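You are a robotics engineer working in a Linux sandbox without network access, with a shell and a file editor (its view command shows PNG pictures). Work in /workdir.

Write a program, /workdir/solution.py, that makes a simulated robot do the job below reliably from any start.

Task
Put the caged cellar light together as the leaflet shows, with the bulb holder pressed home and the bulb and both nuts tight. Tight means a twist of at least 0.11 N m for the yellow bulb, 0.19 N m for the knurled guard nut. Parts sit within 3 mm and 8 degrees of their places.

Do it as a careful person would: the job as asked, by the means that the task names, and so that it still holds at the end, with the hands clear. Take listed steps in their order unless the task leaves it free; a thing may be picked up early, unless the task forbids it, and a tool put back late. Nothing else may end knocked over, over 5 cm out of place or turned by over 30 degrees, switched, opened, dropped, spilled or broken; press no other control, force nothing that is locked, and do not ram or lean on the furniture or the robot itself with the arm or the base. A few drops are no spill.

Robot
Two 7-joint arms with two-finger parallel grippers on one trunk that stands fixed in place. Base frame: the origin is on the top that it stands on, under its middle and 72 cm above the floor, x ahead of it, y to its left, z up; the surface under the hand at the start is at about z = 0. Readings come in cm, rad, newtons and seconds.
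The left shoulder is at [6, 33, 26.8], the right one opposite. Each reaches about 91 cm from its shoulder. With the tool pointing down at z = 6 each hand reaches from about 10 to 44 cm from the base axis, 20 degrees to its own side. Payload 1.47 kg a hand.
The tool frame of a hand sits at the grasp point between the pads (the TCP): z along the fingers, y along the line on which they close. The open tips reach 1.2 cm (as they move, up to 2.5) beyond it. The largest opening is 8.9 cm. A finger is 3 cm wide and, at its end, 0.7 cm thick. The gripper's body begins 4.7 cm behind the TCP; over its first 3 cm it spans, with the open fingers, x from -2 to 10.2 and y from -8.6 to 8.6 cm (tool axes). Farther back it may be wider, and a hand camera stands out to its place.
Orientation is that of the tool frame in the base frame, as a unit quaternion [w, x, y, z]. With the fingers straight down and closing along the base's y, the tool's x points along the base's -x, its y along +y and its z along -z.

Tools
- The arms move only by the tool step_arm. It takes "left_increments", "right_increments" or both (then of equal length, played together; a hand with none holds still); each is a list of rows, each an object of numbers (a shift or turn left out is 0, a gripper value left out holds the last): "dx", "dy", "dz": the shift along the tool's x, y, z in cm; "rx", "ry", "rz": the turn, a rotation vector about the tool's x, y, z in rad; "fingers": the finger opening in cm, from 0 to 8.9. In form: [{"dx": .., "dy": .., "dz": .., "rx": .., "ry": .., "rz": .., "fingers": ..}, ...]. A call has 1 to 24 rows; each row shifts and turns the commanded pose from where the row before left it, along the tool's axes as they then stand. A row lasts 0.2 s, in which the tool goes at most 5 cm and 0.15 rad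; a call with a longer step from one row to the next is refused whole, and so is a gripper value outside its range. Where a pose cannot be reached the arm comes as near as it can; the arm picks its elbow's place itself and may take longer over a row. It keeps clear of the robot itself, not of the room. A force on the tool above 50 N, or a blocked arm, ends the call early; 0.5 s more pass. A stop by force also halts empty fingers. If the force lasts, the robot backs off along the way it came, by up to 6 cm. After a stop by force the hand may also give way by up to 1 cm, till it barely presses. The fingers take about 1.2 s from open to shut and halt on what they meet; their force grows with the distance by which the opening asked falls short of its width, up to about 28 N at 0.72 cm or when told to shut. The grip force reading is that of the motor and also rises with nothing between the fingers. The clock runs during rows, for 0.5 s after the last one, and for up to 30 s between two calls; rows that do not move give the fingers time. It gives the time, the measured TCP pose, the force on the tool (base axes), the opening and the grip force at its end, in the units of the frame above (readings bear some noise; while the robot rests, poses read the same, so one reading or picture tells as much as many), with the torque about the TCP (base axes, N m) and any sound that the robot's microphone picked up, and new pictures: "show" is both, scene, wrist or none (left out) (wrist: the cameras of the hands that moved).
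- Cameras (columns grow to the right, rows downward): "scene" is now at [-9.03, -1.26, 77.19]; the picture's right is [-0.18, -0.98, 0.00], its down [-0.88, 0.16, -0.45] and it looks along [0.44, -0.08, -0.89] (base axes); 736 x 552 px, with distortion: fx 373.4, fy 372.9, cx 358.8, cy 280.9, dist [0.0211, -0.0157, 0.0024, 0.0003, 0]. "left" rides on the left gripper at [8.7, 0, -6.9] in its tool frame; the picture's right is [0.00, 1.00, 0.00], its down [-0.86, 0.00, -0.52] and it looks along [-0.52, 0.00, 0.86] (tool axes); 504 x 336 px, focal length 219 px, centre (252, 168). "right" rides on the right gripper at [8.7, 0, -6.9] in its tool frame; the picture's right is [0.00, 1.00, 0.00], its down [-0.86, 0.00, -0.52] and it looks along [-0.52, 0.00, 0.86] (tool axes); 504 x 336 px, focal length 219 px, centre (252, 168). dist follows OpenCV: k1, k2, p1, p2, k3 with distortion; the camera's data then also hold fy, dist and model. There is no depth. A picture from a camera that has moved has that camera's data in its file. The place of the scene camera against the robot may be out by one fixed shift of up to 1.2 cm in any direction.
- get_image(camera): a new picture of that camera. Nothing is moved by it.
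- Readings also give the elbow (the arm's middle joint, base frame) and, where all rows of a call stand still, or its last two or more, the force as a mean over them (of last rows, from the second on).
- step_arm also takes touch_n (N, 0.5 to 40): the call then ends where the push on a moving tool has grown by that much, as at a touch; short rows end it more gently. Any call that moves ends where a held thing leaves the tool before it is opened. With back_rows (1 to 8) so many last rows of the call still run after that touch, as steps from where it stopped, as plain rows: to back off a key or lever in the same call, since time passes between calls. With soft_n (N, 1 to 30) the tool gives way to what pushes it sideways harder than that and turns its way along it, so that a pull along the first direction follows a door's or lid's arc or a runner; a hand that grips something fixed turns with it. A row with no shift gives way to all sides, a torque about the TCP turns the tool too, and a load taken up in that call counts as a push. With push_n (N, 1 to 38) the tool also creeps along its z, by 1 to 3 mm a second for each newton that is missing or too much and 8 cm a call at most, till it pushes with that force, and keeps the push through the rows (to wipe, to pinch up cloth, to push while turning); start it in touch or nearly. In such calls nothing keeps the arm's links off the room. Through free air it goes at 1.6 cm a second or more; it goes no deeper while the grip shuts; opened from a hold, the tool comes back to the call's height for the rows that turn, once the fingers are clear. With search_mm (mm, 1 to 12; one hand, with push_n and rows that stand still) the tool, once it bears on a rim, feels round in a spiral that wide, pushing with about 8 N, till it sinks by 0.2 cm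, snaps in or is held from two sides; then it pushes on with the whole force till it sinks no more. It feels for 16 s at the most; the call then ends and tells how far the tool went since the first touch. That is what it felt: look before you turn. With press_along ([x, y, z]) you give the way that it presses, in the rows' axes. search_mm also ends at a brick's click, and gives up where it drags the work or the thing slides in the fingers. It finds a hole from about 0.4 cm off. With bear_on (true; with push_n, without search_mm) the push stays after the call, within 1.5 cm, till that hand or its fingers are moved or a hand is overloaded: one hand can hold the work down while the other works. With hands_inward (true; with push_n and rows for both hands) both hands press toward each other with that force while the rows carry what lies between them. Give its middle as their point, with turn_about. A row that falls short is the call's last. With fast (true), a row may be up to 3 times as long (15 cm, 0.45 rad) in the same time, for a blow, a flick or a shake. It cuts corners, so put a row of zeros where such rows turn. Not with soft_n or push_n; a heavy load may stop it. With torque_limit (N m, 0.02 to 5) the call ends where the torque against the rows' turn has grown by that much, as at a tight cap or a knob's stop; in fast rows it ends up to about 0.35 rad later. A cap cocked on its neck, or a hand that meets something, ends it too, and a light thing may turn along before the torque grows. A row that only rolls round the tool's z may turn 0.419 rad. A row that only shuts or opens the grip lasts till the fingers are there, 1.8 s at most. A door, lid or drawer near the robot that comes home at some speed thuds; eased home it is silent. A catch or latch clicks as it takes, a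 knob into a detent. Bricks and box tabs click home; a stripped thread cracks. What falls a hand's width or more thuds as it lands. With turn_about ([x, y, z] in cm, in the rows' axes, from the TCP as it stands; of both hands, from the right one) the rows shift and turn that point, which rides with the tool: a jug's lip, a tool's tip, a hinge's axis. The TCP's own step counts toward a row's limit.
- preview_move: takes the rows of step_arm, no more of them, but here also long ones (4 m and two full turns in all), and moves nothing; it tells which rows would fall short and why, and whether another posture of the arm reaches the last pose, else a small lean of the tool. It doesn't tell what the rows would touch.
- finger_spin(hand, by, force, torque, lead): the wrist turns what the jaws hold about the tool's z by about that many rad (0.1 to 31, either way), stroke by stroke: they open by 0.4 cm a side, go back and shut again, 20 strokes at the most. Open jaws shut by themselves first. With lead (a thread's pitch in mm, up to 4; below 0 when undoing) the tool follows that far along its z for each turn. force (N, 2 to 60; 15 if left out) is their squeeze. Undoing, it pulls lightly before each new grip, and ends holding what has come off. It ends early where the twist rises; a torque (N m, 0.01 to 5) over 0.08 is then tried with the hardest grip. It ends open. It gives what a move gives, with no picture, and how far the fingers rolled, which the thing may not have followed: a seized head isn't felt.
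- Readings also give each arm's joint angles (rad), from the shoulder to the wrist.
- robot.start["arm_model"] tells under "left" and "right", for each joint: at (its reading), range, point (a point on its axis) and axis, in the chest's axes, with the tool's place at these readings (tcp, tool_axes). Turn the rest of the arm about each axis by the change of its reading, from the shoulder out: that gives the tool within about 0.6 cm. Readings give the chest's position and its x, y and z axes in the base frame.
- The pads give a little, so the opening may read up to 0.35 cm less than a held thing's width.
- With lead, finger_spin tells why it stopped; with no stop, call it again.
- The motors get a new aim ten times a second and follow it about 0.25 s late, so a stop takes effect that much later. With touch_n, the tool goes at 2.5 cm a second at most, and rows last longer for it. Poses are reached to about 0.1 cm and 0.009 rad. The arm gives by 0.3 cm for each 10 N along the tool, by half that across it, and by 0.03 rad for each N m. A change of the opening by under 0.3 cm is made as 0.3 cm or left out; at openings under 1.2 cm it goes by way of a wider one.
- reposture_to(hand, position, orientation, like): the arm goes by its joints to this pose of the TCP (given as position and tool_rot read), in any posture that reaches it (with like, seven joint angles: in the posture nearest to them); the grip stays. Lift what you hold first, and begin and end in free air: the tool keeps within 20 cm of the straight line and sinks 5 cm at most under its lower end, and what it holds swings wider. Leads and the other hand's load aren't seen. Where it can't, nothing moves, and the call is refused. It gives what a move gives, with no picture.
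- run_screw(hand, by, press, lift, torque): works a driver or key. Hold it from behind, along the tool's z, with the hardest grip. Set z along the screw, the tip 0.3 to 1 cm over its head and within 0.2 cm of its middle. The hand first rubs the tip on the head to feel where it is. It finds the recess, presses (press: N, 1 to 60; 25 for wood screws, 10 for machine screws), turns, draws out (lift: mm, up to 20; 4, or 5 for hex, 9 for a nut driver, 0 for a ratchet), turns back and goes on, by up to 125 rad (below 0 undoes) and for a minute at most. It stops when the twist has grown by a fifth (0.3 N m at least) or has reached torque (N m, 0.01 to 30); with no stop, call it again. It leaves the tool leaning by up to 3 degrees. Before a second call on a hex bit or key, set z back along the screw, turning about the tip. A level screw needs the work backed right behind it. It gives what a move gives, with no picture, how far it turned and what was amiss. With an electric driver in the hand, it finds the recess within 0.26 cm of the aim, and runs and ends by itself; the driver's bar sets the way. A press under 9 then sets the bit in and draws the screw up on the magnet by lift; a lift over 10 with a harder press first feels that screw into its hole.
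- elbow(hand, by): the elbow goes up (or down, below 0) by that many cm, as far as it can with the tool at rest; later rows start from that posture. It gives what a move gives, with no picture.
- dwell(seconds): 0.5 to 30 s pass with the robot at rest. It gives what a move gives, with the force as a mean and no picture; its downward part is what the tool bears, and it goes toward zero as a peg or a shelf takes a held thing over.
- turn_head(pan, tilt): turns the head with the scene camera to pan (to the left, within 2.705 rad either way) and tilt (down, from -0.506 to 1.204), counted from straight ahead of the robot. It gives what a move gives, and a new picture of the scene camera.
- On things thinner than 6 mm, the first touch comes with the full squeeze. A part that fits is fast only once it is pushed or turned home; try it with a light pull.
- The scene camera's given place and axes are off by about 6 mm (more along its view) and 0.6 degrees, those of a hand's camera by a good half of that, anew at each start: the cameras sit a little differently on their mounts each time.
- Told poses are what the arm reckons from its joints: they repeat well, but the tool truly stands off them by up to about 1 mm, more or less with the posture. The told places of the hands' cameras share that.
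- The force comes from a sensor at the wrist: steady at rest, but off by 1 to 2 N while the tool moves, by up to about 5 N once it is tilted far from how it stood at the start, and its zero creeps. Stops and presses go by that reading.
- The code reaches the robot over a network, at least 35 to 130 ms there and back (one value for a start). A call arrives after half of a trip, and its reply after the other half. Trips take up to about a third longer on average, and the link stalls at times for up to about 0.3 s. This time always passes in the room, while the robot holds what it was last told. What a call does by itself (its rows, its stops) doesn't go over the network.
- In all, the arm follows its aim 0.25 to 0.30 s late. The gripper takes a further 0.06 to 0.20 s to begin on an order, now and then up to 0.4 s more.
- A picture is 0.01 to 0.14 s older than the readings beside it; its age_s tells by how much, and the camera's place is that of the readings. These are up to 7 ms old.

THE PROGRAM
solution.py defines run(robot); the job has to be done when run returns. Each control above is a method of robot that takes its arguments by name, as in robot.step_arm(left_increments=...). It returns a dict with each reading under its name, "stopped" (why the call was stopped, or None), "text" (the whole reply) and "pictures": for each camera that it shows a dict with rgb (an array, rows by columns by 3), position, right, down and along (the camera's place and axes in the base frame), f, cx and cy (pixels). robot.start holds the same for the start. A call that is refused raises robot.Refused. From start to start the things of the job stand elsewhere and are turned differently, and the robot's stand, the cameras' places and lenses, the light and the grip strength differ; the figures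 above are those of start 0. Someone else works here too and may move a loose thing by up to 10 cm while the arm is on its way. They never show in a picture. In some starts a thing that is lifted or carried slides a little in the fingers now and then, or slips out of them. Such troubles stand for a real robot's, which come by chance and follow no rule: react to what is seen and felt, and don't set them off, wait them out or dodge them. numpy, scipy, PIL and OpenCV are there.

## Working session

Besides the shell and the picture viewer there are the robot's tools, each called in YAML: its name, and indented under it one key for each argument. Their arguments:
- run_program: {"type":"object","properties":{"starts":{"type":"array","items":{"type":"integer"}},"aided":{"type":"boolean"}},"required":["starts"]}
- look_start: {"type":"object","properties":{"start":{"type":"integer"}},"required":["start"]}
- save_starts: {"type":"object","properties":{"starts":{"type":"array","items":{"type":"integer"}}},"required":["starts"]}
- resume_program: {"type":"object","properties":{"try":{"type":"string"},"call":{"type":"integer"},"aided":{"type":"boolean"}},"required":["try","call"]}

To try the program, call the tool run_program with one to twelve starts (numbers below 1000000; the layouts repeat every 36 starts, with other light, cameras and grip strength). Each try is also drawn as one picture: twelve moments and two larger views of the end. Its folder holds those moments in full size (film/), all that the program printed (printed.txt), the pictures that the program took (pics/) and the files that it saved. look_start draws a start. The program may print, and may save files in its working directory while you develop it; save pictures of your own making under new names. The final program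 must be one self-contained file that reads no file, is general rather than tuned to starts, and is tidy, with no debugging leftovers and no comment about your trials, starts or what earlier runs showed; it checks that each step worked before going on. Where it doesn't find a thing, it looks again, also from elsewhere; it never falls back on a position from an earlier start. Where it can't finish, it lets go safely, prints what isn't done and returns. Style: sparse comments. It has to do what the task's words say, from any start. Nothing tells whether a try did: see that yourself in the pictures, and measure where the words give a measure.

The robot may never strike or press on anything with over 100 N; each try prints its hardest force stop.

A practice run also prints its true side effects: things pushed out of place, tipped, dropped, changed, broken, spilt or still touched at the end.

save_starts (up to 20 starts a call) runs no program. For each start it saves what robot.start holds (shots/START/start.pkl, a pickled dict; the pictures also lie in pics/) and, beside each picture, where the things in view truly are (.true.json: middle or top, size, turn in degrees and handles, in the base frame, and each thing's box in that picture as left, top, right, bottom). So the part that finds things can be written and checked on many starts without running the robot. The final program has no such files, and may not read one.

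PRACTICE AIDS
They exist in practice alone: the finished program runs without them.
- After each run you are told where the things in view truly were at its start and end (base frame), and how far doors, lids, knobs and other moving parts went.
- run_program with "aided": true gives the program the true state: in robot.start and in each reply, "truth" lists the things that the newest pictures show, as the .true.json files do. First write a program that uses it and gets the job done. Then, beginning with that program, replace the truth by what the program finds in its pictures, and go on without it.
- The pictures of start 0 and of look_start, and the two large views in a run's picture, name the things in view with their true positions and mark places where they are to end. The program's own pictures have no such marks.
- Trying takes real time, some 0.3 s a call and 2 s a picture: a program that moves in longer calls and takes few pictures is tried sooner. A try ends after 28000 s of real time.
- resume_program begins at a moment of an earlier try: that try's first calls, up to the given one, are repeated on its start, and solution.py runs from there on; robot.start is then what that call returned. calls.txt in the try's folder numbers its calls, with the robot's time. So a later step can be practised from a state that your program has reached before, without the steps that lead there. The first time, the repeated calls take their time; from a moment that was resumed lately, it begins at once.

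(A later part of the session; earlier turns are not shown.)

```bash
cd /workdir && cat src/g_grasps.py src/h_rig.py
```

```text
from f_search import *  # build: drop

LEANS = [0, *(side * lean for lean in (15, 30, 45, 54, 61, 72, 90, 120, 135, 150) for side in (1, -1))]
# Where on the pads a part is taken: how far from the finger tips, and how far off their middle.
PINCHES = [(2.2, 0), (1.5, 0), (1.1, 0), (0.8, 0), (0.55, 0),
           *((depth, side * aside) for depth, aside in ((1.1, 0.5), (0.8, 0.5), (0.8, 0.9), (0.55, 0.9)) for side in (1, -1))]
ROLLS = np.array([pose(R=turn(Z, a)) for a in range(0, 360, 15)])
HOVER = 6.0
THREAD = 0.49


class Part(Thing):
    """A part of the light.

    It is gripped, `width` wide, at one of the `stations` on its axis. It lies about at one of the `tilts` and
    may be put down at one of the `rests`. It goes to its `seat` on the base, and is lined up at each of the
    heights in `gates`. One that comes in `pieces`, a round core and a key, has to be turned the right way too.
    """

    def __init__(self, name, shape, width, stations, tilts, rests, seat, gates, pieces=None, leeway=0.25, torque=0.0):
        super().__init__(shape)
        self.name, self.width, self.stations, self.tilts, self.rests = name, width, stations, tilts, rests
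        self.seat, self.gates, self.leeway, self.torque = pose(seat), gates, leeway, torque
        self.core, self.key = pieces or (shape, None)
        self.size = np.linalg.norm(self.core.skin - self.core.middle, axis=1).max()
        self.opening = width + 1.6
        self.seated, self.done, self.left_at = False, False, None

    @functools.cache
    def grasps(self, lean):
        """Tool poses in the part's frame that lean so against its axis, and how poor a hold each is."""
        R = turn(Y, lean) @ DOWN
        station, depth, aside = np.array([(s, *pinch) for s in self.stations for pinch in PINCHES]).T
        tools = poses(np.outer(station, Z) - np.c_[aside, 0 * aside, finger_tip(self.width) - depth] @ R.T, R)
        poorness = 1.2 * np.maximum(1.2 - depth, 0) + 0.1 * np.abs(depth - 1.6) + 0.7 * np.abs(aside)
        fits = hand_room(tools, self.opening - 1.1, [Thing(self.shape, np.eye(4))]) > -0.02
        return tools[fits], poorness[fits]

    def squared(self, T, across=Y):
        """Pose T turned about the part's axis, where that makes no difference, so that its y is level."""
        if self.key:
            return T
        axis = T[:3, 2]
        y = unit(np.cross(Z, axis)) if abs(axis[2]) < 0.995 else unit(across - (across @ axis) * axis)
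        return pose(T[:3, 3], np.c_[np.cross(y, axis), y, axis])


class Gasket(Part):
    """A ring that gives when gripped across. It is picked by its WALL, but passes the bulb only held by its FACES."""
    THICKNESS = 0.5
    WALL = np.array([pose((0, 2.76, finger_tip(1.3)), DOWN @ turn(Z, a)) for a in (0, 180)])
    FACES = np.array([pose((2.75 + finger_tip(0.5), 0, 0.25), np.c_[Y, -Z, -X] @ turn(Z, a)) for a in (0, 180)])

    def grasps(self, lean):
        return self.WALL, np.zeros(len(self.WALL))


class Site:
    """A pose of a part, at which it is to be taken or left by a hand that comes straight down."""

    def __init__(self, rig, part, T, drop=0.0, rise=HOVER):
        self.arms, self.part, self.T, self.drop, self.rise = rig.arms, part, T, drop, rise
        self.obstacles = [t for t in rig.things if t.T is not None and t is not part]
        self.tables = {}

    def room(self, tools):
        room, points = hand_room(tools, self.part.width, self.obstacles), hand(self.part.opening)[1][::5]
        for up in (0, *np.arange(2, self.rise + 1, 3)):
            free = room > 0
            if free.any():
                more = (spare_room(carried(tools[free], points) + up * Z, 0, self.obstacles) if up
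                        else hand_room(tools[free], self.part.opening, self.obstacles))
                room[free] = np.minimum(room[free], more)
        return room

    def table(self, lean):
        """Tool poses by grasp and roll, the gaps that they leave under the part, and their cost by arm."""
        if lean not in self.tables:
            tools = self.T @ ROLLS @ self.part.grasps(lean)[0][:, None]
            tilt = np.degrees(np.arccos(np.clip(-tools[..., 2, 2], -1, 1)))
            cost, gaps = np.full(tilt.shape, np.inf), np.zeros(tilt.shape)
            for gap in np.arange(0, self.drop + 0.01, 0.2):
                left = np.isinf(cost) & (tilt < 95)
                if left.any():
                    tools[left, 2, 3] += gap - gaps[left]
                    room = self.room(tools[left])
                    gaps[left], cost[left] = gap, np.where(room > 0, 2 * np.maximum(0.4 - room, 0) + gap, np.inf)
            effort = np.zeros((len(self.arms), 1, len(ROLLS)))
            rolls = np.flatnonzero(np.isfinite(cost).any(0))
            if len(rolls):
                paths = np.array([self.path(tools[cost[:, roll].argmin(), roll]) for roll in rolls])
                for a, arm in enumerate(self.arms):
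                    effort[a, 0, rolls] = arm.efforts(paths, [*self.obstacles, arm.other.linkage.column])
            self.tables[lean] = tools, gaps, cost + 0.7 * (tilt / 45) ** 2 + effort
        return self.tables[lean]

    def path(self, tool):
        return [shifted(tool, self.rise * Z), tool]


class Plan:
    """The best way for one arm to carry a part from one site to another."""

    def __init__(self, here, there, limit=np.inf):
        part, half = here.part, len(ROLLS) // 2
        self.cost, self.here, self.there, self.axis, self.away = np.inf, here, there, Z, there.rise * Z
        for lean in LEANS:
            poorness = part.grasps(lean)[1] + 0.6 * bool(lean) + 0.008 * abs(lean)
            least = poorness.min(initial=np.inf) + 0.7 * (lean / 45) ** 2 * (there.T[2, 2] > 0.9) + 0.3
            if least >= min(self.cost, limit) or np.isinf(here.table(lean)[2]).all():
                continue
            (picks, _, taking), (places, gaps, leaving) = here.table(lean), there.table(lean)
            onward = np.minimum(leaving, np.roll(leaving, half, 2)) if part.key else leaving.min(2, keepdims=True)
            total = taking + onward + poorness[:, None]
            if total.min() < self.cost:
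                a, grasp, roll = np.unravel_index(total.argmin(), total.shape)
                last = min((roll % half, roll % half + half) if part.key else range(2 * half),
                           key=leaving[a, grasp].__getitem__)
                self.cost, self.arm, self.gap = total.min(), here.arms[a], gaps[grasp, last]
                self.pick, self.place = here.path(picks[grasp, roll]), there.path(places[grasp, last])


def backed(tool, by):
    return tool @ pose(-by * Z)


class Handover:
    """The best way for one arm to pick the gasket and pass it to the other, which lowers it from the side."""

    def __init__(self, rig, part):
        self.cost, self.here = np.inf, Site(rig, part, shifted(part.squared(part.T), 0.15 * Z))
        seat, obstacles = (rig.base.T @ part.seat)[:3, 3], self.here.obstacles
        for tilt, rim in itertools.product((8, 11, 14, 18), (2.0, 2.4, 2.9)):
            poorness, gap = 0.35 * (tilt - 8) + 2 * (rim - 2), rim - 2.6 * np.sin(np.radians(tilt))
            if poorness + 2 > self.cost:
                continue
            rings = [pose(seat + gap * Z, turn(Z, bearing) @ turn(Y, -tilt)) for bearing in range(0, 360, 8)]
            tools = (np.array(rings)[:, None] @ part.FACES).reshape(-1, 4, 4)
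            paths = np.array([[backed(shifted(tool, 17 * Z), 3), *(shifted(tool, up * Z) for up in (17, 10, 4, 0)),
                               backed(tool, 2.5), shifted(backed(tool, 2.5), 10 * Z)] for tool in tools])
            room = np.min([hand_room(paths[:, k], 1.3, obstacles) for k in range(paths.shape[1])], 0)
            free = np.flatnonzero(room > -0.05)
            for arm in rig.arms if len(free) else ():
                q, cost = arm.postures(paths[free], [*obstacles, arm.other.linkage.column], 8)
                q, cost = q[np.arange(len(q)), cost.argmin(1)], cost.min(1)
                cost += [0.012 * angle(-tool[:3, 2], (arm.linkage.shoulder - seat) * (1, 1, 0)) for tool in tools[free]]
                for k in np.argsort(cost):
                    if poorness + cost[k] + 1 < self.cost:
                        ring = rings[free[k] // 2]
                        self.consider(arm, q[k], paths[free[k]], shifted(ring, 17 * Z), gap, poorness + cost[k])
        if np.isinf(self.cost):
            raise Trouble('the hands find no way to bring the gasket to its seat')

    def consider(self, arm, q, path, ring, gap, cost):
        picks, _, taking = self.here.table(0)
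        taking = taking[self.here.arms.index(arm.other)]
        offers = ring @ ROLLS[3:10] @ self.here.part.WALL[:, None]
        paths = np.array([[backed(tool, 4), tool] for tool in offers.reshape(-1, 4, 4)])
        obstacles = [*self.here.obstacles, arm.linkage.column, *arm.body(arm.linkage.solve(path[1], q)[0][0])]
        efforts = arm.other.efforts(paths, obstacles) + np.where(hand_room(paths[:, 1], 3, obstacles) > 0.5, 0, np.inf)
        total = cost + 0.5 * (efforts.reshape(2, -1) + taking.min(1, keepdims=True) + 0.2 * np.abs(np.arange(-3, 4)))
        if total.min() < self.cost:
            grasp, roll = np.unravel_index(total.argmin(), total.shape)
            self.cost, self.giver, self.arm, self.gap, self.ring = total.min(), arm.other, arm, gap, ring
            self.pick, self.offer = self.here.path(picks[grasp, taking[grasp].argmin()]), paths[total.argmin()]
            self.place, self.axis, self.away = path, ring[:3, 2], path[5, :3, 3] - path[4, :3, 3]


def free_spots(rig, part):
    """Level places with the most room around them, the best first."""
    places = apply(rig.board.T, level(lattice((0, 0), (20, 28), 1.5).reshape(-1, 2), 0.0))
    radius = part.size + 1.5
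    heights = ground(rig.board, places[:, None] + np.r_[circle(radius, 0)[0], circle(radius / 2, 0)[0]])
    places[:, 2] = heights.max(1)
    others = [t for t in rig.things if t.T is not None and t not in (part, rig.board, rig.table)]
    others += [arm.linkage.column for arm in rig.arms]
    room = np.min([t.distance(places + up * Z, 20) for t in others for up in (0.8, 6)], 0)
    room[(np.ptp(heights, axis=1) > 0.1) | (room < radius)] = -np.inf
    return [places[j] for (_, j), in peaks(room[None], places, 3, 9)]


def plan_carry(rig, part):
    """How to take the part to its seat, or else to a place from which that can be done."""
    seat = Site(rig, part, rig.base.T @ part.seat, rise=part.gates[0] - part.seat[2, 3] + 2)
    here = Site(rig, part, part.squared(part.T))
    best = Plan(here, seat)
    worth = best.cost
    rests = ((spot, turn(Z, yaw) @ turn(Y, tilt)) for spot in free_spots(rig, part) for tilt in part.rests
             for yaw in ((90, 270, 0, 180, 45, 225, 135, 315) if tilt else (0,)))
    for k, (spot, R) in enumerate(rests):
        if worth < 7 + 0.7 * k:
            break
        T = pose(spot - (part.shape.skin @ R[2]).min() * Z - R @ part.shape.middle * (1, 1, 0), R)
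        onward = Plan(Site(rig, part, T), seat, 8).cost
        if onward < 8:
            plan = Plan(here, Site(rig, part, T, 1.2 * (part.shape is NUT)))
            if (plan.cost + onward) / 2 + 2 < worth:
                best, worth = plan, (plan.cost + onward) / 2 + 2
    if np.isinf(worth):
        raise Trouble(f'no hand can take the {part.name} as it lies')
    return best, best.there is seat


def swivelled(tool, point, degrees):
    R = turn(Z, degrees)
    return pose(point + R @ (tool[:3, 3] - point), R @ tool[:3, :3])


def plan_strokes(rig, part):
    """An arm that can screw the seated part down, and its path: from above to the part, and through one stroke."""
    site, options = Site(rig, part, shifted(rig.base.T @ part.seat, -0.3 * Z)), []
    for lean in (0, 15, -15, 30, -30):
        tools, _, cost = site.table(lean)
        worst = cost = cost + part.grasps(lean)[1][:, None] + 0.03 * abs(lean)
        for span in range(1, 9):
            worst = np.maximum(worst, np.roll(cost, span, 2))
            for a, grasp, roll in zip(*np.nonzero(np.isfinite(worst))):
                options.append((worst[a, grasp, roll] + 10 / span, rig.arms[a], tools[grasp, roll], 15 * span))
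    for _, arm, tool, span in sorted(options, key=lambda option: option[0])[:60]:
        path = [*site.path(tool), *(swivelled(tool, part.T[:3, 3], -span * k / 3) for k in (1, 2, 3))]
        if arm.postures_for(path, arm.obstacles(True)):
            return arm, path, span
    raise Trouble(f'no hand can turn the {part.name}')


def light_parts():
    nuts = [Part(f'{side} nut', NUT, 2.4, [1.05], (0, 27, 55, 90, 180), (0, 90), (0, y, 6.2), [7.1], torque=0.19)
            for side, y in (('left', STUD), ('right', -STUD))]
    return [Part('bulb holder', HOLDER, 3.6, [2.2], (0, 25, 85), (), (0, 0, 5.5), [7.2], pieces=HOLDER_PIECES, leeway=0.9),
            Part('collar', COLLAR, 4.7, [1.2], (0, 15, 30, 90), (0,), (0, 0, 6.3), [9.0]),
            Part('bulb', BULB, 4.2, [6.2], (82, 70, 96), (82,), (0, 0, 6.85), [9.0], torque=0.11),
            Gasket('gasket', GASKET, 1.28, [0.25], (0, 15, 32), (50,), (0, 0, 4.22), [15.6, 9.2]),
            Part('globe', GLOBE, 6.0, [7.0, 5.0], (0, 11, 93), (93.7,), (0, 0, 4.7), [15.4, 9.0]),
            Part('guard', GUARD, 2.2, [12.4], (0, 8, 15), (0,), (0, 0, 5.3), [16.6, 7.1], pieces=GUARD_PIECES), *nuts]
from g_grasps import *  # build: drop

ACROSS = np.array([90, -90])
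# Target against the board, distance, elevation and bearing of the views that take in the whole work.
SURVEY = {'left': [((4, 18, 1.4), 33, 65, 150), ((-12, 12, 1.4), 33, 65, 30), ((0, 0, 6.8), 25, 50, 150),
                   ((0, 0, 6.8), 25, 60, 60)],
          'right': [((5, -20, 3.4), 33, 65, 210), ((-10, -20, 1.4), 33, 65, -20), ((0, 0, 6.8), 25, 50, 215),
                    ((0, 0, 6.8), 25, 60, -50)]}


def around(point, radius=3.0):
    return point + radius * np.array([0 * X, X, -X, Y, -Y])


class Rig:
    """The robot, and what it has seen of the things before it."""

    def __init__(self, robot):
        self.robot, self.state = robot, robot.start
        self.table, self.canopy = Thing(TABLE, np.eye(4)), Thing(UNEXPLORED, np.eye(4))
        self.board, self.base, self.leaflet, self.room = map(Thing, (BOARD, BASE, LEAFLET, SURROUNDINGS))
        self.parts = light_parts()
        self.things = [self.table, Thing(MAST, np.eye(4)), self.board, self.base, self.leaflet, self.room, *self.parts]
        self.arms = [Arm(self, 'left'), Arm(self, 'right')]
        self.failures, self.chance = 0, np.random.default_rng(0)

    def whims(self, count):
        """Chance additions to costs, so that a step that keeps failing is tried in other ways."""
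        return 0.8 * max(self.failures - 1, 0) * self.chance.random(count)

    @property
    def known(self):
        return [t for t in self.things if t.T is not None] + [arm.linkage.column for arm in self.arms]

    @property
    def loose(self):
        return [part for part in self.parts if not part.seated and all(arm.held is not part for arm in self.arms)]

    def track_base(self, views):
        """Follows the base, which has some play between its pegs, and what is on it."""
        things, found = [self.base, *(part for part in self.parts if part.seated)], []
        starts = [thing.T for thing in things]
        for reaches in (3, 2, 2), (8, 6, 4, 2):
            for thing, T in zip(things, starts):
                thing.T = T
            fit([Unknown(things, (0.3, 0.3, 0.005, 0.001, 0.001, 0.04), self.base.T)], views, self.known, reaches)
            found.append((agreement(self.base, views, self.known), [thing.T for thing in things]))
        for thing, T in zip(things, max(found, key=lambda pair: pair[0])[1]):
            thing.T = T

    def look(self, points, distance, elevation, bearing=None, arms=None, low=False):
        """A list with one picture of the points, or an empty one where no hand gets a view."""
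        for arm in arms or sorted(self.arms, key=lambda arm: norm(arm.linkage.shoulder - points[0])):
            arm.other.park()
            with contextlib.suppress(Trouble):
                arm.travel(arm.viewpoints(points, distance, elevation, bearing, [] if low else [self.canopy]))
                return [arm.picture()]
        return []

    def look_twice(self, target, radius, distance, elevation):
        views = self.look(around(target, radius), distance, elevation)
        bearing = heading(views[0].eye - target) if views else 180
        return views + self.look(around(target, radius), distance, elevation, bearing + ACROSS)

    def find_board(self):
        views = [arm.view(self.robot.start) for arm in self.arms]
        for y in (-14, 12, -40, None):
            found = []
            for T in standing_guesses(BOARD, (-6, 0, 6), lattice((30, -10), (16, 44), 1.0), 1.2, views, self.known, 3):
                board, base = Thing(BOARD, T), Thing(BASE, T)
                fit([Unknown([board, base], (2, 2, 0.01, 0.001, 0.001, 0.1), T)], views, self.known,
                    (14, 12, 10, 8, 6, 5, 4, 3, 2, 2), True)
                found.append((min(likeness(board, views, [base]), agreement(base, views, [board])), board.T))
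                for arm in self.arms:
                    arm.mount.offset = np.zeros(6)
            score, T = max(found, key=lambda pair: pair[0])
            if score > 0.33:
                self.board.T = self.base.T = self.room.T = T
                self.canopy = Thing(Shape(hull=[LOOSE_ROOM, LEAFLET_ROOM]), T)
                return
            if y is not None:
                views = [view for arm, aside in zip(self.arms, (10, -10))
                         for view in self.look(around(np.array([28, y + aside, 2.0])), 40, 70, 180, [arm])]
        raise Trouble('the board with the base is not to be seen')

    def survey(self, turned=0):
        return [view for arm in self.arms for target, distance, elevation, bearing in SURVEY[arm.side]
                for view in self.look(around(apply(self.board.T, target)), distance, elevation, bearing + turned, [arm])]

    def explore(self):
        """Finds the board, learns how the cameras sit, and then finds the leaflet and the parts."""
        self.find_board()
        views = self.survey()
        fit([Unknown([t], (1, 1, 0.01, 0.001, 0.001, 0.03), t.T) for t in (self.board, self.base)], views, self.known,
            (14, 12, 10, 8, 6, 5, 4, 3, 2, 2), True)
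        table = apply(self.board.T, level(np.r_[lattice((14, 0), (3, 32), 1), lattice((-15, 0), (4, 32), 1)], 0.05))
        table = table.reshape(-1, 3)
        for arm in self.arms:
            hues = [view.sample(view.hues, view.project(table)[None])[0][view.shows(table, self.known)]
                    for view in views if view.mount is arm.mount]
            arm.mount.grey = tuple(np.median(np.concatenate(hues), 0).tolist())
        self.find_leaflet(views)
        self.find_parts(views)

    def find_leaflet(self, views):
        xy, found = lattice(self.board.T[:2, 3] + (28, 0), (9, 15), 0.8), []
        for T in standing_guesses(LEAFLET, range(-15, 16, 3), xy, 0.8, views, self.known, 4):
            found.append(Thing(LEAFLET, T))
            fit([Unknown(found[-1:], (2, 2, 0.05, 0.005, 0.005, 0.1), T)], views, self.known, (7, 5, 4, 3, 2, 2))
        best = max(found, key=lambda thing: agreement(thing, views, self.known))
        if agreement(best, views, self.known) > 0.35:
            self.leaflet.T, self.canopy = best.T, Thing(Shape(hull=[LOOSE_ROOM]), self.board.T)
        else:
            self.things.append(Thing(Shape(hull=[LEAFLET_ROOM]), self.board.T))

    def find_parts(self, views, reach=(26, 37)):
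        for part in sorted(self.loose, key=lambda part: part.shape is NUT):
            if part.T is None:
                T, score = search(part, self.board.T[:3, 3], reach, self.board, views, self.known)
                part.T = T if score > 0.8 * SURE else None

    def notice_changes(self, views):
        """Looks for the loose parts that the pictures should show where they were, but don't."""
        for part in self.loose:
            if part.T is not None:
                seen = [view for view in views if norm(view.eye - part.middle) < 22 + 3 * part.size
                        and view.shows(apply(part.T, part.core.skin), [t for t in self.known if t is not part]).mean() > 0.6]
                if seen and not self.stays(part, seen, 0.8):
                    T, score = search(part, part.middle, 12, self.board, views, self.known)
                    part.T = T if score > SURE else None

    def stays(self, part, views, within):
        """Whether the pictures show the part so near to where it is thought to be."""
        thing, others = Thing(part.shape, part.T), [t for t in self.known if t is not part]
        fit([Unknown([thing], (0.4, 0.4, 0.2, 0.05, 0.05, 0.05))], views, others, (5, 3, 2))
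        aside = max(norm(np.cross(thing.middle - part.middle, unit(part.middle - view.eye))) for view in views)
        return aside < within and likeness(thing, views, others) > 0.55 * SURE

    def locate(self, part):
        """Finds out just how the part lies, and gives the pictures that show it."""
        views = []
        if part.T is None and part.left_at is not None:
            views = self.look_twice(level(part.left_at[:2], 2.0), 6, 28, 62)
            T, score = search(part, part.left_at, 13, self.board, views, self.known)
            part.T = T if score > SURE else None
        for attempt in range(5):
            if part.T is None or attempt < 2 and any(p.T is None for p in self.loose):
                self.find_parts(self.survey(50 * attempt) + views, (26 + 2 * attempt, 37 + 2 * attempt))
            if part.T is None:
                continue
            target = part.middle
            points = around(target + 0.3 * Z, 0.6 * part.size)
            views = self.look(points, 25, 62)
            self.notice_changes(views)
            if part.T is None or norm(part.middle - target) > 3 or attempt < 1 and any(p.T is None for p in self.loose):
                continue
            bearing = heading(views[0].eye - target) if views else 180
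            for aside in (70, -70):
                views += self.look(points, 15 + 1.5 * part.size, 42, bearing + aside, low=True)
            part.T, score = search(part, part.middle, 2, self.board, views, self.known)
            if score > SURE:
                settle(part, self.board, views, self.known)
                part.left_at = None
                return views
            part.T = None
        raise Trouble(f'the {part.name} is not to be found')
```

```bash
cd /workdir && cat src/i_job.py
```

```text
from h_rig import *  # build: drop

ATTEMPTS = 8


class Job(Rig):
    def height(self, part):
        """How far the part is above its seat."""
        return part.T[2, 3] - (self.base.T @ part.seat)[2, 3]

    def reach(self, arm, path, width=None):
        """Brings the hand to the start of a path, in a posture from which it can follow it."""
        if not arm.other.held:
            arm.other.park()
        if width and abs(arm.width - width) > 0.3:
            arm.rise()
            arm.fingers(width)
        arm.travel(arm.postures_for(path, arm.obstacles()))

    def pick(self, arm, plan, part, views):
        """Lowers the open hand round the part, after a last look at it, and lifts it."""
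        self.reach(arm, plan.pick, part.opening)
        view, planned = arm.picture(), plan.here.T
        if not self.stays(part, [view], 0.3):
            raise Trouble(f'the {part.name} is no longer where it was')
        settle(part, self.board, [*views, view], self.known)
        R = rotvec(turn_between(planned, part.T) * Z * bool(part.key)) @ planned[:3, :3]
        grip = inverse(plan.pick[1]) @ planned
        tool = pose(part.middle - R @ part.shape.middle, R) @ inverse(grip)
        if arm.move(shifted(tool, 1.2 * Z), 0.6, touch_n=6) or arm.move(tool, 0.3, touch_n=5):
            arm.unload()
        if norm(arm.pose[:3, 3] - tool[:3, 3]) > 0.3 or not (self.failures > 1 or self.stays(part, [arm.picture()], 0.5)):
            arm.move(plan.pick[0], 0.6)
            raise Trouble(f'the hand did not come round the {part.name}')
        if not -0.5 < arm.fingers(0) - part.width < 0.25:
            arm.fingers(part.opening)
            arm.move(plan.pick[0], 0.6, touch_n=8)
            raise Trouble(f'the fingers did not close on the {part.name}')
        arm.hold(part, grip)
        if arm.lift(2, 0.5, touch_n=12) or arm.lift(HOVER - 2):
            raise Trouble(f'the {part.name} did not come up')

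    def sight(self, arm, watcher=None):
        """Measures how the part sits in the hand, and where the base is."""
        part, views = arm.held, [a.picture() for a in (arm, watcher) if a]
        pinch = inverse(part.T) @ pose(apply(part.T, part.stations[0] * Z), arm.pose[:3, :3])
        guesses = [(part.T, (0.15, 0.05, 0.15, 0.005, 0.008, 0.005), 1.15),
                   *((T, (0.3, 0.08, 0.3, 0.02, 0.08, 0.02), 1) for T in slide_guesses(part, part.T @ pinch, views))]
        found = []
        for part.T, slack, favour in guesses:
            fit([Unknown([part], slack, part.T @ pinch)], views, self.known)
            found.append((favour * likeness(part, views, self.known), part.T))
        score, part.T = max(found, key=lambda pair: pair[0])
        if score < 0.7 * SURE:
            raise Trouble(f'the {part.name} is not seen in the hand')
        arm.grip = inverse(arm.pose) @ part.T
        if watcher:
            self.track_base(views)

    def aim(self, arm, height, axis):
        """The tool pose that holds the part along the axis at this height above its seat."""
        part, seat = arm.held, self.base.T @ arm.held.seat
        R = swing(part.axis, axis) @ part.T[:3, :3]
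        if part.key:
            R = turn(Z, wrapped(heading(seat[:, 0]) - heading(R[:, 0]), 180)) @ R
        return pose(seat[:3, 3] + height * Z, R) @ inverse(arm.grip)

    def line_up(self, arm, watcher, height, axis):
        """Brings the part to this height over its seat, and corrects its place until the pictures agree."""
        goal = self.aim(arm, height, axis)
        for _ in range(4):
            if arm.move(goal, 0.6, touch_n=6):
                return
            self.sight(arm, watcher)
            last, goal = goal @ arm.grip, self.aim(arm, height, axis)
            wanted = goal @ arm.grip
            if norm(wanted[:2, 3] - last[:2, 3]) < 0.08 and norm(turn_between(wanted, last)) < 0.08 / arm.held.size + 0.006:
                break
        arm.move(goal, 0.6, touch_n=6)

    def pass_on(self, giver, ring, path, width):
        """Holds the gasket at pose `ring`, where the other hand comes in along the path and takes it over."""
        part, taker = giver.held, giver.other
        giver.move(self.aim(giver, ring[2, 3] - part.seat[2, 3], ring[:3, 2]), 0.6)
        self.reach(taker, path, width + 1.5)
        self.sight(giver, taker)
        shift = pose(part.T[:3, 3], swing(ring[:3, 2], part.axis) @ ring[:3, :3]) @ inverse(ring)
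        if taker.move(shift @ path[0]) or taker.move(shift @ path[1], 0.3, touch_n=5) or abs(taker.fingers(0) - width) > 0.35:
            taker.fingers(width + 1.5)
            taker.move(path[0], 0.6)
            raise Trouble(f'the {taker.side} hand did not get hold of the {part.name}')
        self.release(giver, -4 * giver.pose[:3, 2], giver.span + 1.4)
        taker.hold(part, inverse(path[1]) @ ring)

    def post_watcher(self, arm, plan):
        """Brings the free hand to where its camera sees the part go to its seat."""
        part, watcher = arm.held, arm.other
        seat = (self.base.T @ part.seat)[:3, 3]
        points = np.concatenate([around(seat + (z - part.seat[2, 3]) * Z + 0.5 * Z, part.core.high[0] + 0.3)[1:]
                                 for z in part.gates])
        lowest = arm.linkage.solve(min(plan.place, key=lambda tool: tool[2, 3]), arm.joints)[0][0]
        in_use = [self.canopy, *arm.body(lowest), *arm.body((lowest + arm.joints) / 2)]
        with contextlib.suppress(Trouble):
            watcher.travel(watcher.viewpoints(points, 23, 32, heading((arm.pose @ CAMERA)[:3, 3] - seat) + ACROSS, in_use))
            return watcher

    def sink(self, arm, height, touch):
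        """Lowers the part to this height above its seat, or until it touches."""
        part = arm.held
        rest = self.height(part) - height
        if rest < 0.8 or not arm.lift(0.6 - rest, 0.3, touch_n=touch):
            arm.lift(height - self.height(part), 0.12, touch_n=touch)
        return self.height(part)

    def insert(self, arm, gap):
        """Takes the part from its last gate to its seat; tells whether it got there."""
        part = arm.held
        if gap:
            return self.sink(arm, gap, 3) < gap + part.leeway
        if self.sink(arm, -0.15, 6) > part.leeway:
            arm.press(7, search_mm=3)
            arm.unload()
            self.sink(arm, -0.15, 6)
        there = self.height(part) <= part.leeway
        if there and part.shape is HOLDER:
            arm.press(30)
            if 'snap' not in self.state['text']:
                arm.press(38)
            there = self.height(part) < 0.2
        arm.unload()
        return there

    def release(self, arm, away, opening):
        arm.held.left_at, arm.held = arm.held.middle, None
        arm.fingers(min(arm.span + 0.75, opening))
        if opening > arm.span + 1:
            arm.fingers(opening)
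        clear = shifted(arm.aimed, away)
        arm.move(shifted(arm.aimed, 1.5 * unit(away)), 0.4, touch_n=8)
        arm.move(clear, 1.0)

    def set_down(self, arm, path):
        self.reach(arm, path)
        arm.move(path[1], 0.3, touch_n=5)
        arm.unload()
        self.release(arm, HOVER * Z, arm.held.opening)

    def lower(self, arm, watcher, plan):
        part = arm.held
        self.sight(arm, watcher)
        for gate in part.gates:
            self.line_up(arm, watcher, gate - part.seat[2, 3], plan.axis)
        for _ in range(3):
            if self.insert(arm, plan.gap):
                return
            arm.lift(max(part.gates[-1] - part.seat[2, 3] - self.height(part), 0.6), 0.4)
            self.sight(arm, watcher)
            self.line_up(arm, watcher, self.height(part), plan.axis)
        raise Trouble(f'the {part.name} does not go to its seat')

    def seat(self, plan, part):
        arm, watcher = plan.arm, self.post_watcher(plan.arm, plan)
        try:
            self.lower(arm, watcher, plan)
        except Trouble:
            arm.lift(plan.place[0][2, 3] - arm.pose[2, 3], 0.6)
            raise
        else:
            self.release(arm, plan.away, 1.3 if plan.gap else part.opening)
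            if plan.gap:
                arm.lift(10)
            self.inspect(part, [a.picture() for a in (arm, watcher) if a])
        finally:
            arm.other.park()
        if not part.seated:
            raise Trouble(f'the {part.name} is not on its seat')

    def accept(self, part):
        """Notes the part as seated if it lies so. One with a thread may stand loosely in it or be screwed in."""
        threaded = bool(part.torque)
        seat = shifted(self.base.T @ part.seat, np.clip(self.height(part), -THREAD * threaded, 0) * Z)
        off = part.middle - apply(seat, part.shape.middle)
        if (norm(off[:2]) < 0.6 and abs(off[2]) < 0.3 + 0.15 * threaded and angle(part.axis, Z) < 9 + 6 * threaded
                and not (part.key and abs(wrapped(heading(part.T[:, 0]) - heading(seat[:, 0]), 180)) > 8)):
            part.T, part.seated = seat, True
        return part.seated

    def inspect(self, part, views=None, sunk=0.0):
        """Finds out whether the part is on its seat; `sunk` is how far it is thought to be screwed in."""
        part.seated, part.T = False, shifted(self.base.T @ part.seat, -sunk * Z)
        views = views or self.look_twice(part.middle, part.size, 17 + 1.5 * part.size, 35)
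        self.track_base(views)
        part.T = shifted(self.base.T @ part.seat, -sunk * Z)
        fit([Unknown([part], (0.5, 0.5, 0.5, 0.1, 0.1, 0.05))], views, self.known)
        if likeness(part, views, self.known) < 0.6 * SURE:
            part.T = None
        return part.T is not None and self.accept(part)

    def stroke(self, arm, part, tool, span):
        """Turns the part by one stroke and lets go; tells whether it has become tight."""
        centre, idle, count = part.T[:3, 3], arm.twist(part.T[:3, 3]), span // 8 + 1
        if abs(arm.fingers(0) - part.width) > 0.4:
            raise Trouble(f'the fingers did not close on the {part.name}')
        path = [shifted(swivelled(tool, centre, -span * s), -0.11 * s * Z) for s in np.arange(1, count + 1) / count]
        if arm.follow(path, torque_limit=0.5 * part.torque):
            while (arm.twist(centre) - idle < 1.6 * part.torque
                   and np.degrees(norm(turn_between(tool, arm.aimed))) < span):
                if arm.follow([swivelled(arm.aimed, centre, -1.5)]):
                    break
        twist = arm.twist(centre)
        arm.fingers(part.width + 0.8)
        return twist - arm.twist(centre) > 1.4 * part.torque

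    def screw(self, arm, part, tool, span):
        for _ in range(2800 // span):
            if self.stroke(arm, part, tool, span):
                return True
            gone = np.degrees(norm(turn_between(tool, arm.aimed)))
            arm.follow([swivelled(tool, part.T[:3, 3], -a) for a in np.linspace(gone, 0, int(gone / 8) + 2)[1:]])

    def tighten(self, part):
        arm, path, span = plan_strokes(self, part)
        self.reach(arm, path, part.opening)
        tight = False
        with contextlib.suppress(Trouble):
            tight = not arm.move(path[1], 0.4, touch_n=6) and self.screw(arm, part, path[1], span)
        arm.fingers(part.opening)
        arm.lift(HOVER, 0.6)
        part.left_at = part.middle
        if not (self.inspect(part, sunk=THREAD) and tight and self.height(part) < -0.3 * THREAD):
            raise Trouble(f'the {part.name} does not get tight')

    def put_back(self, arm, path):
        """Puts down what the hand may hold: where the path ends, or else right below."""
        if arm.held:
            with contextlib.suppress(Trouble):
                self.set_down(arm, path)
        if arm.held:
            arm.lift(-arm.pose[2, 3], 0.5, touch_n=5)
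            arm.unload()
            self.release(arm, HOVER * Z, arm.held.opening)

    def mount(self, part, views):
        plan, final = plan_carry(self, part)
        try:
            self.pick(plan.arm, plan, part, views)
            if final:
                self.reach(plan.arm, plan.place)
                self.seat(plan, part)
            else:
                self.set_down(plan.arm, plan.place)
        finally:
            self.put_back(plan.arm, plan.pick)

    def mount_gasket(self, part, views):
        plan = Handover(self, part)
        try:
            self.pick(plan.giver, plan, part, views)
            self.reach(plan.giver, plan.offer[::-1])
            self.sight(plan.giver)
            self.pass_on(plan.giver, plan.ring, plan.place, part.THICKNESS)
            self.seat(plan, part)
        finally:
            if plan.arm.held:
                with contextlib.suppress(Trouble):
                    self.pass_on(plan.arm, plan.ring, plan.offer, part.width)
            self.put_back(plan.arm, plan.place[:2])
            self.put_back(plan.giver, plan.pick)

    def found_seated(self, part):
        """Whether a part that has left the hand over its seat turns out to be on it."""
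        seat = self.base.T @ part.seat
        return part.left_at is not None and norm(part.left_at[:2] - seat[:2, 3]) < 3 and self.inspect(part)

    def complete(self, part):
        """Mounts the part and, if it is to be tight, tightens it; a step that fails is begun again."""
        part.done, self.failures, reason = False, 0, f'the {part.name} cannot be turned the right way up'
        for arm in self.arms:
            arm.caution = 0.0
        for _ in range(ATTEMPTS):
            try:
                if not (part.seated or self.found_seated(part)):
                    views = self.locate(part)
                    if not self.accept(part):
                        (self.mount_gasket if part.shape is GASKET else self.mount)(part, views)
                if part.seated:
                    if part.torque:
                        self.tighten(part)
                    part.done = True
                    return
            except Trouble as trouble:
                self.failures, reason = self.failures + 1, str(trouble)
        raise Trouble(reason)


def run(robot):
    job = Job(robot)
    try:
        job.explore()
        # The second nut may take load off the first, which is therefore tightened once more.
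        for part in [*job.parts, job.parts[-2]]:
            job.complete(part)
    except Trouble as trouble:
        print(f'Stopped because {trouble}. Not done:', ', '.join(part.name for part in job.parts if not part.done))
    for arm in job.arms:
        with contextlib.suppress(Trouble):
            arm.park()
```

```bash
cd /workdir && cat dev/hooks.py dev/dry.py dev/replay.py dev/ed.py dev/sum.sh dev/build.py
```

```text
import pickle as _pk, time as _tm, traceback as _tb
np.set_printoptions(precision=2,suppress=True,linewidth=200)
_LOG=open('log.txt','w')
def log(*a): print(*a,file=_LOG,flush=True)
class Proxy:
    def __init__(s,r,n=0): s._r=r; s.n=n; s.start=r.start; s.Refused=r.Refused; s.last=r.start
    def __getattr__(s,name):
        f=getattr(s._r,name)
        def g(**k):
            s.n+=1
            try: r=f(**k)
            except s._r.Refused as e: log('  #%d %s REFUSED %s'%(s.n,name,e),{a:np.round(b,2).tolist() if a!='hand' else b for a,b in k.items() if 'incr' not in a},'from',s.last.get(k.get('hand','left')+'_joint angles')); raise
            if name=='get_image': return r
            s.last=r
            h=k.get('hand') or ('left' if 'left_increments' in k else 'right'); rows=k.get(h+'_increments',[])
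            o={a:(np.round(b,2).tolist()) for a,b in k.items() if a not in('hand','position','orientation','like') and 'incr' not in a}
            extra=[l for l in r['text'].split('\n') if 'heard' in l or 'reach' in l or 'search' in l or 'sank' in l]
            log('  #%d t%.0f %s %s %s'%(s.n,r['t'],name[:6],h[0],len(rows) or ''),o or '',np.array(r[h+'_position']),'F',np.array(r[h+'_ft_force']).round(1),'Tz %.3f'%r[h+'_wrist_torque'][2],'w',r[h+'_width'],('STOP '+r['stopped'].replace('the force on the tool changed by as much as was asked','touch').split('; the commanded')[0]) if r['stopped'] else '',*extra)
            return r
        return g
_N=[0]
def draw(tag,things,views,others,focus,rad,size=300):
    ims=[]
    for v in views:
        pts=np.concatenate([v.project(v.outline(t,[*things,*others])[0]) for t in things])
        c=v.project(np.array(focus,float)); h=rad*v.focus/max(local(v.T,focus)[2],3)
        k=size/2/h; A=np.array([[-k,0,size/2+k*c[0]],[0,-k,size/2+k*c[1]]])
        im=cv2.warpAffine(np.ascontiguousarray(v.rgb[...,::-1]),A,(size,size),flags=cv2.INTER_CUBIC); raw=im.copy()
        for p in np.clip(pts@A[:,:2].T+A[:,2],-9,9999): cv2.circle(im,tuple((p*4).astype(int)),3,(0,255,0),-1,cv2.LINE_AA,2)
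        ims.append(np.r_[im,raw])
    if ims: _N[0]+=1; cv2.imwrite('o%03d_%s.jpg'%(_N[0],tag.replace(' ','_')),np.concatenate(ims,1),[cv2.IMWRITE_JPEG_QUALITY,90]); return 'o%03d'%_N[0]
def tl(T): return '%s tilt %.1f yaw %.1f'%(T[:3,3],angle(T[:3,2],Z),heading(T[:,0]))
def wrap(cls,name,after=None):
    f=getattr(cls,name)
    def g(self,*a,**k):
        t0=_tm.process_time(); r=f(self,*a,**k)
        if after: after(self,r,*a,**k)
        return r
    setattr(cls,name,g)
_V=[]
wrap(Arm,'picture',lambda s,r:(_V.append(r),_V.__delitem__(slice(0,-3))))
def _loc(s,views,part): log('LOCATED',part.name,tl(part.T),'like %.2f'%likeness(part,views,s.known),draw('loc '+part.name,[part],views,s.known,part.middle,part.size*1.5+.5),'cpu %.0f'%_tm.process_time())
wrap(Rig,'locate',_loc)
def _sight(s,r,arm,watcher=None):
    base=bool(watcher)
    p=arm.held; vs=_V[-2:] if watcher else _V[-1:]; rel=inverse(s.base.T@p.seat)@p.T
    log('SIGHT',p.name,'rel',tl(rel),'grip',arm.grip[:3,3],'%.1f'%angle(arm.grip[:3,2],-Z),'like',np.array([likeness(p,[v],s.known) for v in vs]),'base',s.base.T[:3,3],'%.1f'%heading(s.base.T[:,0]),np.array([agreement(s.base,[v],s.known) for v in vs]),
        draw('sight '+p.name,[p]+([s.base] if base else []),vs,s.known,p.middle,p.size*1.3+2.5))
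wrap(Job,'sight',_sight)
wrap(Rig,'find_parts',lambda s,r,*a,**k:log('FOUND',*['\n    %s %s'%(p.name,None if p.T is None else tl(p.T)) for p in s.loose],'cpu %.0f'%_tm.process_time()))
_search=search
def search(part,centre,reach,*a):
    T,sc=_search(part,centre,reach,*a); log('search',part.name,reach,None if T is None else tl(T),'%.2f'%sc); return T,sc
_plan=plan_carry
def plan_carry(rig,part):
    dump(rig,'plan',part=rig.parts.index(part))
    p,final=_plan(rig,part); log('PLAN',part.name,p.arm.side,'cost %.1f gap %.1f'%(p.cost,p.gap),'tilts %.0f %.0f'%(angle(-p.pick[1][:3,2],Z),angle(-p.place[1][:3,2],Z)),'final' if final else 'rest '+tl(p.there.T),'cpu %.0f'%_tm.process_time()); return p,final
_fit=fit
_chk=Job.inspect
def _check(s,part,views=None,sunk=0.0):
    global fit
    def ff(u,views,*a,**k):
        _fit(u,views,*a,**k)
        if u[0].things==[part]: log('SEAT',part.name,tl(pose(local(s.base.T@part.seat,part.middle)-part.shape.middle,part.T[:3,:3])),'like %.2f'%likeness(part,views,s.known),len(views),'base',s.base.T[:3,3],'%.1f'%heading(s.base.T[:,0]),draw('seat '+part.name,[part,s.base],views,s.known,part.middle,part.size*1.3+2.5))
    fit=ff
    try: return _chk(s,part,views,sunk)
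    finally: fit=_fit
Job.inspect=_check
_TR=[]
_stays=Rig.stays
def _st(s,part,views,within):
    r=_stays(s,part,views,within)
    if not r or within==0.5: log('STAYS',part.name,within,r,'%.2f'%likeness(part,views,s.known),'' if r else draw('stays '+part.name,[part],views,s.known,part.middle,part.size*1.5+2))
    return r
Rig.stays=_st
_stroke=Job.stroke
def _sk(s,arm,part,tool,span):
    r=_stroke(s,arm,part,tool,span); part.strokes=getattr(part,'strokes',0)+1
    if r: log('TIGHT',part.name,'after',part.strokes,'strokes of',span)
    return r
Job.stroke=_sk
_tinit=Trouble.__init__
Trouble.__init__=lambda s,m:(log('TROUBLE',m),_TR.append(m),_tinit(s,m))[2]
def snapshot(job,tag):
    _pk.dump(dict(n=job.robot.n,things=[t.T for t in job.things[:6]],parts=[(p.T,p.seat,p.seated,p.done) for p in job.parts],mounts=[(a.mount.offset,a.mount.grey) for a in job.arms]),open('snap_%s.pkl'%tag.replace(' ','_'),'wb')); log('SNAP',tag,'call',job.robot.n)
def restore(job,path,n=0):
    d=_pk.load(open(path,'rb')); job.robot.n=n or d['n']
    for t,T in zip(job.things,d['things']): t.T=T
    for p,v in zip(job.parts,d['parts']): p.T,_,p.seated,p.done=v; p.seat=v[1] if p.seated else p.seat
    for a,(o,g) in zip(job.arms,d['mounts']): a.mount.offset,a.mount.grey=o,g
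    job.canopy=Thing(Shape(hull=[LOOSE_ROOM]),job.board.T)
_ps=plan_strokes
def plan_strokes(rig,part):
    r=_ps(rig,part); log('STROKES',part.name,r[0].side,r[2],'tilt %.0f'%angle(-r[1][1][:3,2],Z),r[1][1][:3,3],'cpu %.0f'%_tm.process_time()); return r

_route=Arm.route
def _rt(s,goal,high):
    r=_route(s,goal,high)
    if r is None: log('NO ROUTE',s.side,high,s.joints,goal); dump(s.rig,'route',goal=goal,side=s.side)
    return r
Arm.route=_rt
DEBUG=0

_H=Handover.__init__
def _hi(s,rig,part):
    _H(s,rig,part); log('HANDOVER taker',s.arm.side,'cost %.1f tilt %.0f gap %.2f bearing %.0f'%(s.cost,angle(s.axis,Z),s.gap,heading(s.away)),'cpu %.0f'%_tm.process_time())
Handover.__init__=_hi
_ins=Job.insert
def _insert(s,arm,gap):
    r=_ins(s,arm,gap)
    if DEBUG: s.sight(arm,arm.other)
    return r
Job.insert=_insert

def dump(job,tag,**k):
    st=lambda r:{a:b for a,b in r.items() if a not in('pictures','truth')}
    _pk.dump(dict(k,start=st(job.robot.start),state=st(job.state),things=[t.T for t in job.things[:6]],parts=[(p.T,p.seat,p.seated,p.done) for p in job.parts],mounts=[(a.mount.offset,a.mount.grey) for a in job.arms],n=job.robot.n,
        held=[(a.held and job.parts.index(a.held),a.grip,a.caution) for a in job.arms]),open('dump_%s_%d.pkl'%(tag,job.robot.n),'wb'))
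_complete=Job.complete
def _cp(s,part):
    _complete(s,part); snapshot(s,part.name)
Job.complete=_cp
_explore=Rig.explore
def _ex(s):
    _explore(s); log('BOARD',tl(s.board.T),'base',tl(s.base.T),'leaflet',s.leaflet.T is not None,[a.mount.offset*(1,1,1,57,57,57) for a in s.arms]); snapshot(s,'explored')
Rig.explore=_ex
_run=run
def run(robot):
    p=Proxy(robot)
    try: _run(p)
    except Exception: log(_tb.format_exc()); print('EXC',_tb.format_exc()[-200:])
    log('END cpu %.0f'%_tm.process_time()); print('calls',p.n,'cpu %.0f'%_tm.process_time(),'troubles',len(_TR))
"""dry.py [-v] [-p] starts...: the job with a kinematic robot and perfect sight."""
import sys,glob,pickle,time,traceback,copy,collections
import numpy as np
src='\n\n\n'.join(''.join(l for l in open(p) if '# build: drop' not in l).strip('\n') for p in sorted(glob.glob('/workdir/src/[a-z]_*.py')))
import os; fn='/tmp/sol%d.py'%os.getpid(); open(fn,'w').write(src); exec(compile(src,fn,'exec'))
np.set_printoptions(precision=2,suppress=True,linewidth=200)
V='-v' in sys.argv
NAMES=dict(zip(['porcelain bulb holder','copper collar','yellow bulb','globe gasket','glass globe','wire guard'],range(6)))
class Fake:
    class Refused(Exception): pass
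    def __init__(s,n):
        s.start={k:v for k,v in pickle.load(open(f'/workdir/shots/{n}/start.pkl','rb')).items() if k!='pictures'}
        s.st=dict(s.start,stopped=None,text='snap'); s.t=0; s.n=0; s.pics=0; s.expect=0; s.notes=[]
    def put(s,arm,q):
        T=arm.linkage.chain(q)[2][0]; h=arm.side
        s.st=dict(s.st,**{h+'_position':T[:3,3],h+'_tool_rot':np.roll(Rotation.from_matrix(T[:3,:3]).as_quat(),1),h+'_joint angles':np.array(q)}); return s.st
    def reposture_to(s,hand,position,orientation,like):
        arm=s.job.arms[hand=='right']; s.t+=0.6+np.abs(like-arm.joints).max(); s.n+=1
        q=np.linspace(arm.joints,like,12); r=arm.links_room(q,arm.obstacles()).min()
        if r<0: s.notes.append('swing room %.1f'%r)
        return s.put(arm,like)
    def step_arm(s,left_increments=None,right_increments=None,**o):
        arm=s.job.arms[left_increments is None]; T=arm.aimed; q=arm.joints; s.n+=1; s.t+=0.6; qs=[]
        for row in left_increments or right_increments:
            s.t+=0.25
            if 'fingers' in row: s.t+=0.6; s.st=dict(s.st,**{arm.side+'_width':row['fingers'] or s.expect}); continue
            T=nudged(T,np.array([row[k] for k in('dx','dy','dz','rx','ry','rz')]))
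            qq,ok=arm.linkage.solve(T,q,margin=0.02); q=qq[0]; qs.append(q)
            if not ok[0]: s.notes.append('SHORT '+arm.side); break
        if qs:
            ob=arm.obstacles(); r=arm.links_room(np.array(qs),ob).min()
            if r<-0.3: s.notes.append('links %.1f'%r)
            r=hand_room(arm.linkage.chain(np.array(qs))[2],arm.width,[t for t in ob if t is not s.part]).min()
            if r<-0.25: s.notes.append('hand %.1f'%r)
        return s.put(arm,q)
class Shot:
    def __init__(s,arm): s.T=arm.pose@CAMERA; s.eye=s.T[:3,3]; arm.rig.robot.pics+=1
fit=settle=lambda *a,**k:None
likeness=agreement=lambda *a:0.5
slide_guesses=lambda *a:[]
search=lambda part,*a:(part.T,0.5)
Arm.picture=lambda s:Shot(s)
Rig.stays=lambda *a:True
Rig.notice_changes=Rig.track_base=lambda *a:None
def before(cls,name,pre):
    f=getattr(cls,name)
    def g(self,*a,**k): pre(self,*a,**k); return f(self,*a,**k)
    setattr(cls,name,g)
before(Job,'pick',lambda s,arm,plan,part,v:setattr(s.robot,'expect',part.width))
before(Job,'pass_on',lambda s,g,r,p,w:setattr(s.robot,'expect',w))
_stroke=Job.stroke
def stroke(s,arm,part,tool,span): s.robot.expect=part.width; _stroke(s,arm,part,tool,span); s.robot.notes.append('%s%d'%(arm.side[0],span)); return True
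Job.stroke=stroke
_route=Arm.route
def route(s,goal,high):
    t=time.process_time(); r=_route(s,goal,high); t=time.process_time()-t
    if r is None and (t>.5 or not high): s.rig.robot.notes.append('noroute%s%d(%.0fs)'%(s.side[0],high,t))
    if r and not high: s.rig.robot.notes.append('low')
    return r
Arm.route=route
_pc=plan_carry
def plan_carry(rig,part):
    p,final=_pc(rig,part); rig.robot.notes.append('%s%d/%d c%.1f%s%s'%(p.arm.side[0],angle(-p.pick[1][:3,2],Z),angle(-p.place[1][:3,2],Z),p.cost,' g%.1f'%p.gap if p.gap else '','' if final else '->')); return p,final
_pw=Job.post_watcher
def pw(s,arm,plan):
    w=_pw(s,arm,plan)
    if not w: s.robot.notes.append('NOWATCH')
    else:
        d=(w.pose@CAMERA)[:3,3]-(s.base.T@arm.held.seat)[:3,3]; e=(arm.pose@CAMERA)[:3,3]-(s.base.T@arm.held.seat)[:3,3]
        s.robot.notes.append('w%d,%d,%d'%(norm(d),90-angle(d,Z),abs(wrapped(heading(d)-heading(e),360))))
    return w
Job.post_watcher=pw
_ti=Trouble.__init__
def ti(s,m): _ti(s,m); R.notes.append('!'+m.replace('the ','').replace(' arm finds no free way',' noway'))
Trouble.__init__=ti
def setup(n):
    global R
    R=Fake(n); job=R.job=Job(R); R.part=None
    cal=pickle.load(open(f'/workdir/dev/cache/cal{n}.pkl','rb')); job.board.T=job.room.T=cal[0]; job.base.T=cal[1]
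    job.leaflet.T=pickle.load(open(f'/workdir/dev/cache/leaf{n}.pkl','rb'))[0]; k=6
    for name,T in pickle.load(open(f'/workdir/dev/cache/ref{n}.pkl','rb')):
        if name in NAMES: job.parts[NAMES[name]].T=T
        else: job.parts[k].T=T; k+=1
    job.parts[0].T=pose(job.parts[0].T[:3,3]); job.canopy=Thing(Shape(hull=[LOOSE_ROOM]),job.board.T)
    for p in job.parts:
        up=Z*np.sign(p.axis[2])
        if angle(p.axis,up)<4: p.T=pose(p.T[:3,3],swing(p.axis,up)@p.T[:3,:3])
        skin=apply(p.T,p.core.skin); gap=(skin[:,2]-ground(job.board,skin)).min()
        if abs(gap)<0.4: p.T=shifted(p.T,-gap*Z)
    return job
def dry(n,only=None):
    t0=time.process_time(); job=setup(n); out=[]
    if only is None: job.survey(); out+=R.notes
    for k,p in enumerate(job.parts):
        if only is not None and k not in only: 
            if k<max(only): p.T,p.seated=shifted(job.base.T@p.seat,-THREAD*bool(p.torque)*Z),True
            continue
        R.notes=[]; R.part=p; t1=time.process_time()
        try: job.complete(p)
        except Trouble as e: R.notes.append('FAILED'); p.T,p.seated=job.base.T@p.seat,True
        except Exception: print(traceback.format_exc()); break
        out.append('%s[%s %.0fs]'%(p.name.replace('bulb h','h')[:2],' '.join(k+('*%d'%c if c>1 else '') for k,c in collections.Counter(R.notes).items()),time.process_time()-t1))
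    print(n,' '.join(out),'t%.0f n%d p%d cpu%.0f'%(R.t,R.n,R.pics,time.process_time()-t0),flush=True)
if __name__=='__main__':
    jobs=[(int(a.split(':')[0]),[int(c) for c in a.split(':')[1]] if ':' in a else None) for a in sys.argv[1:] if a[0]!='-']
    if '-p' in sys.argv:
        import cProfile,pstats; cProfile.run('[dry(*j) for j in jobs]','/tmp/prof'); st=pstats.Stats('/tmp/prof'); st.strip_dirs().sort_stats('cumtime').print_stats(42)
    else: [dry(*j) for j in jobs]
"""Explores a start from the recorded survey pictures."""
import sys,pickle,glob,time; sys.path.insert(0,'/workdir/src')
from i_job import *
np.set_printoptions(precision=2,suppress=True,linewidth=200)
class R:
    class Refused(Exception): pass
def explored(s):
    r=R(); r.start=pickle.load(open(f'/workdir/shots/{s}/start.pkl','rb')); job=Job(r)
    log=pickle.load(open(sorted(glob.glob(f'/workdir/runs/01[2-5]_start{s}/log.pkl'))[-1],'rb'))
    def survey():
        views=[]
        for side,pic,state,tr in log: job.state=state; views.append(job.arms[side=='right'].view({'pictures':{side:pic}}))
        return views[:4]+views[-4:] if len(views)>8 else views
    job.survey=survey; job.look=lambda *a,**k:[]
    job.explore(); return job
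def check(s):
    t=time.process_time(); job=explored(s); refs=pickle.load(open(f'/workdir/dev/cache/ref{s}.pkl','rb')); out=[]
    for p in job.parts:
        c=[apply(T,p.shape.middle) for n,T in refs if p.name.split()[-1] in n.split()[-1]]
        out.append('%s %s'%(p.name[:4],'NONE' if p.T is None else '%.1f'%min(norm(p.middle-x) for x in c) if c else '?'))
    print(s,' '.join(out),'leaf',job.leaflet.T is not None,'cpu %.0f'%(time.process_time()-t),flush=True)
if __name__=='__main__':
    starts=[int(a) for a in sys.argv[1:] if a[0]!='-']
    if '-p' in sys.argv:
        import cProfile,pstats; cProfile.run('[check(s) for s in starts]','/tmp/prof'); pstats.Stats('/tmp/prof').strip_dirs().sort_stats('cumtime').print_stats(32)
    else: [check(s) for s in starts]
A,B,C,D,E,F,G,H,I=['/workdir/src/'+n+'.py' for n in 'a_geometry b_models c_kinematics d_vision e_arm f_search g_grasps h_rig i_job'.split()]
HK='/workdir/dev/hooks.py'
def sub(path, old, new):
    t=open(path).read()
    assert t.count(old)==1, (path, old, t.count(old))
    open(path,'w').write(t.replace(old,new))
def cut(path, first, last, new):
    """replaces from `first` up to (not including) `last`"""
    t=open(path).read(); assert t.count(first)==1,(first,t.count(first)); a=t.index(first); b=t.index(last,a+1) if last else len(t)
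    open(path,'w').write(t[:a]+new+t[b:])
#!/bin/bash
# sum.sh RUN [pattern]: short logs
for d in /workdir/runs/$1_start*; do echo "== ${d##*/}"; grep -E "${2:-TROUBLE|NO ROUTE|REFUSED|Error|END|TIGHT}" $d/log.txt | cut -c1-${3:-170}; done
"""build.py [dev files...]: concatenates src into solution.py; dev files are appended."""
import sys,glob,re
parts=sorted(glob.glob('/workdir/src/[a-z]_*.py'))+sys.argv[1:]
out=[]
for p in parts:
    t=''.join(l for l in open(p) if '# build: drop' not in l).strip('\n')
    out.append(t)
open('/workdir/solution.py','w').write('\n\n\n'.join(out)+'\n')
```

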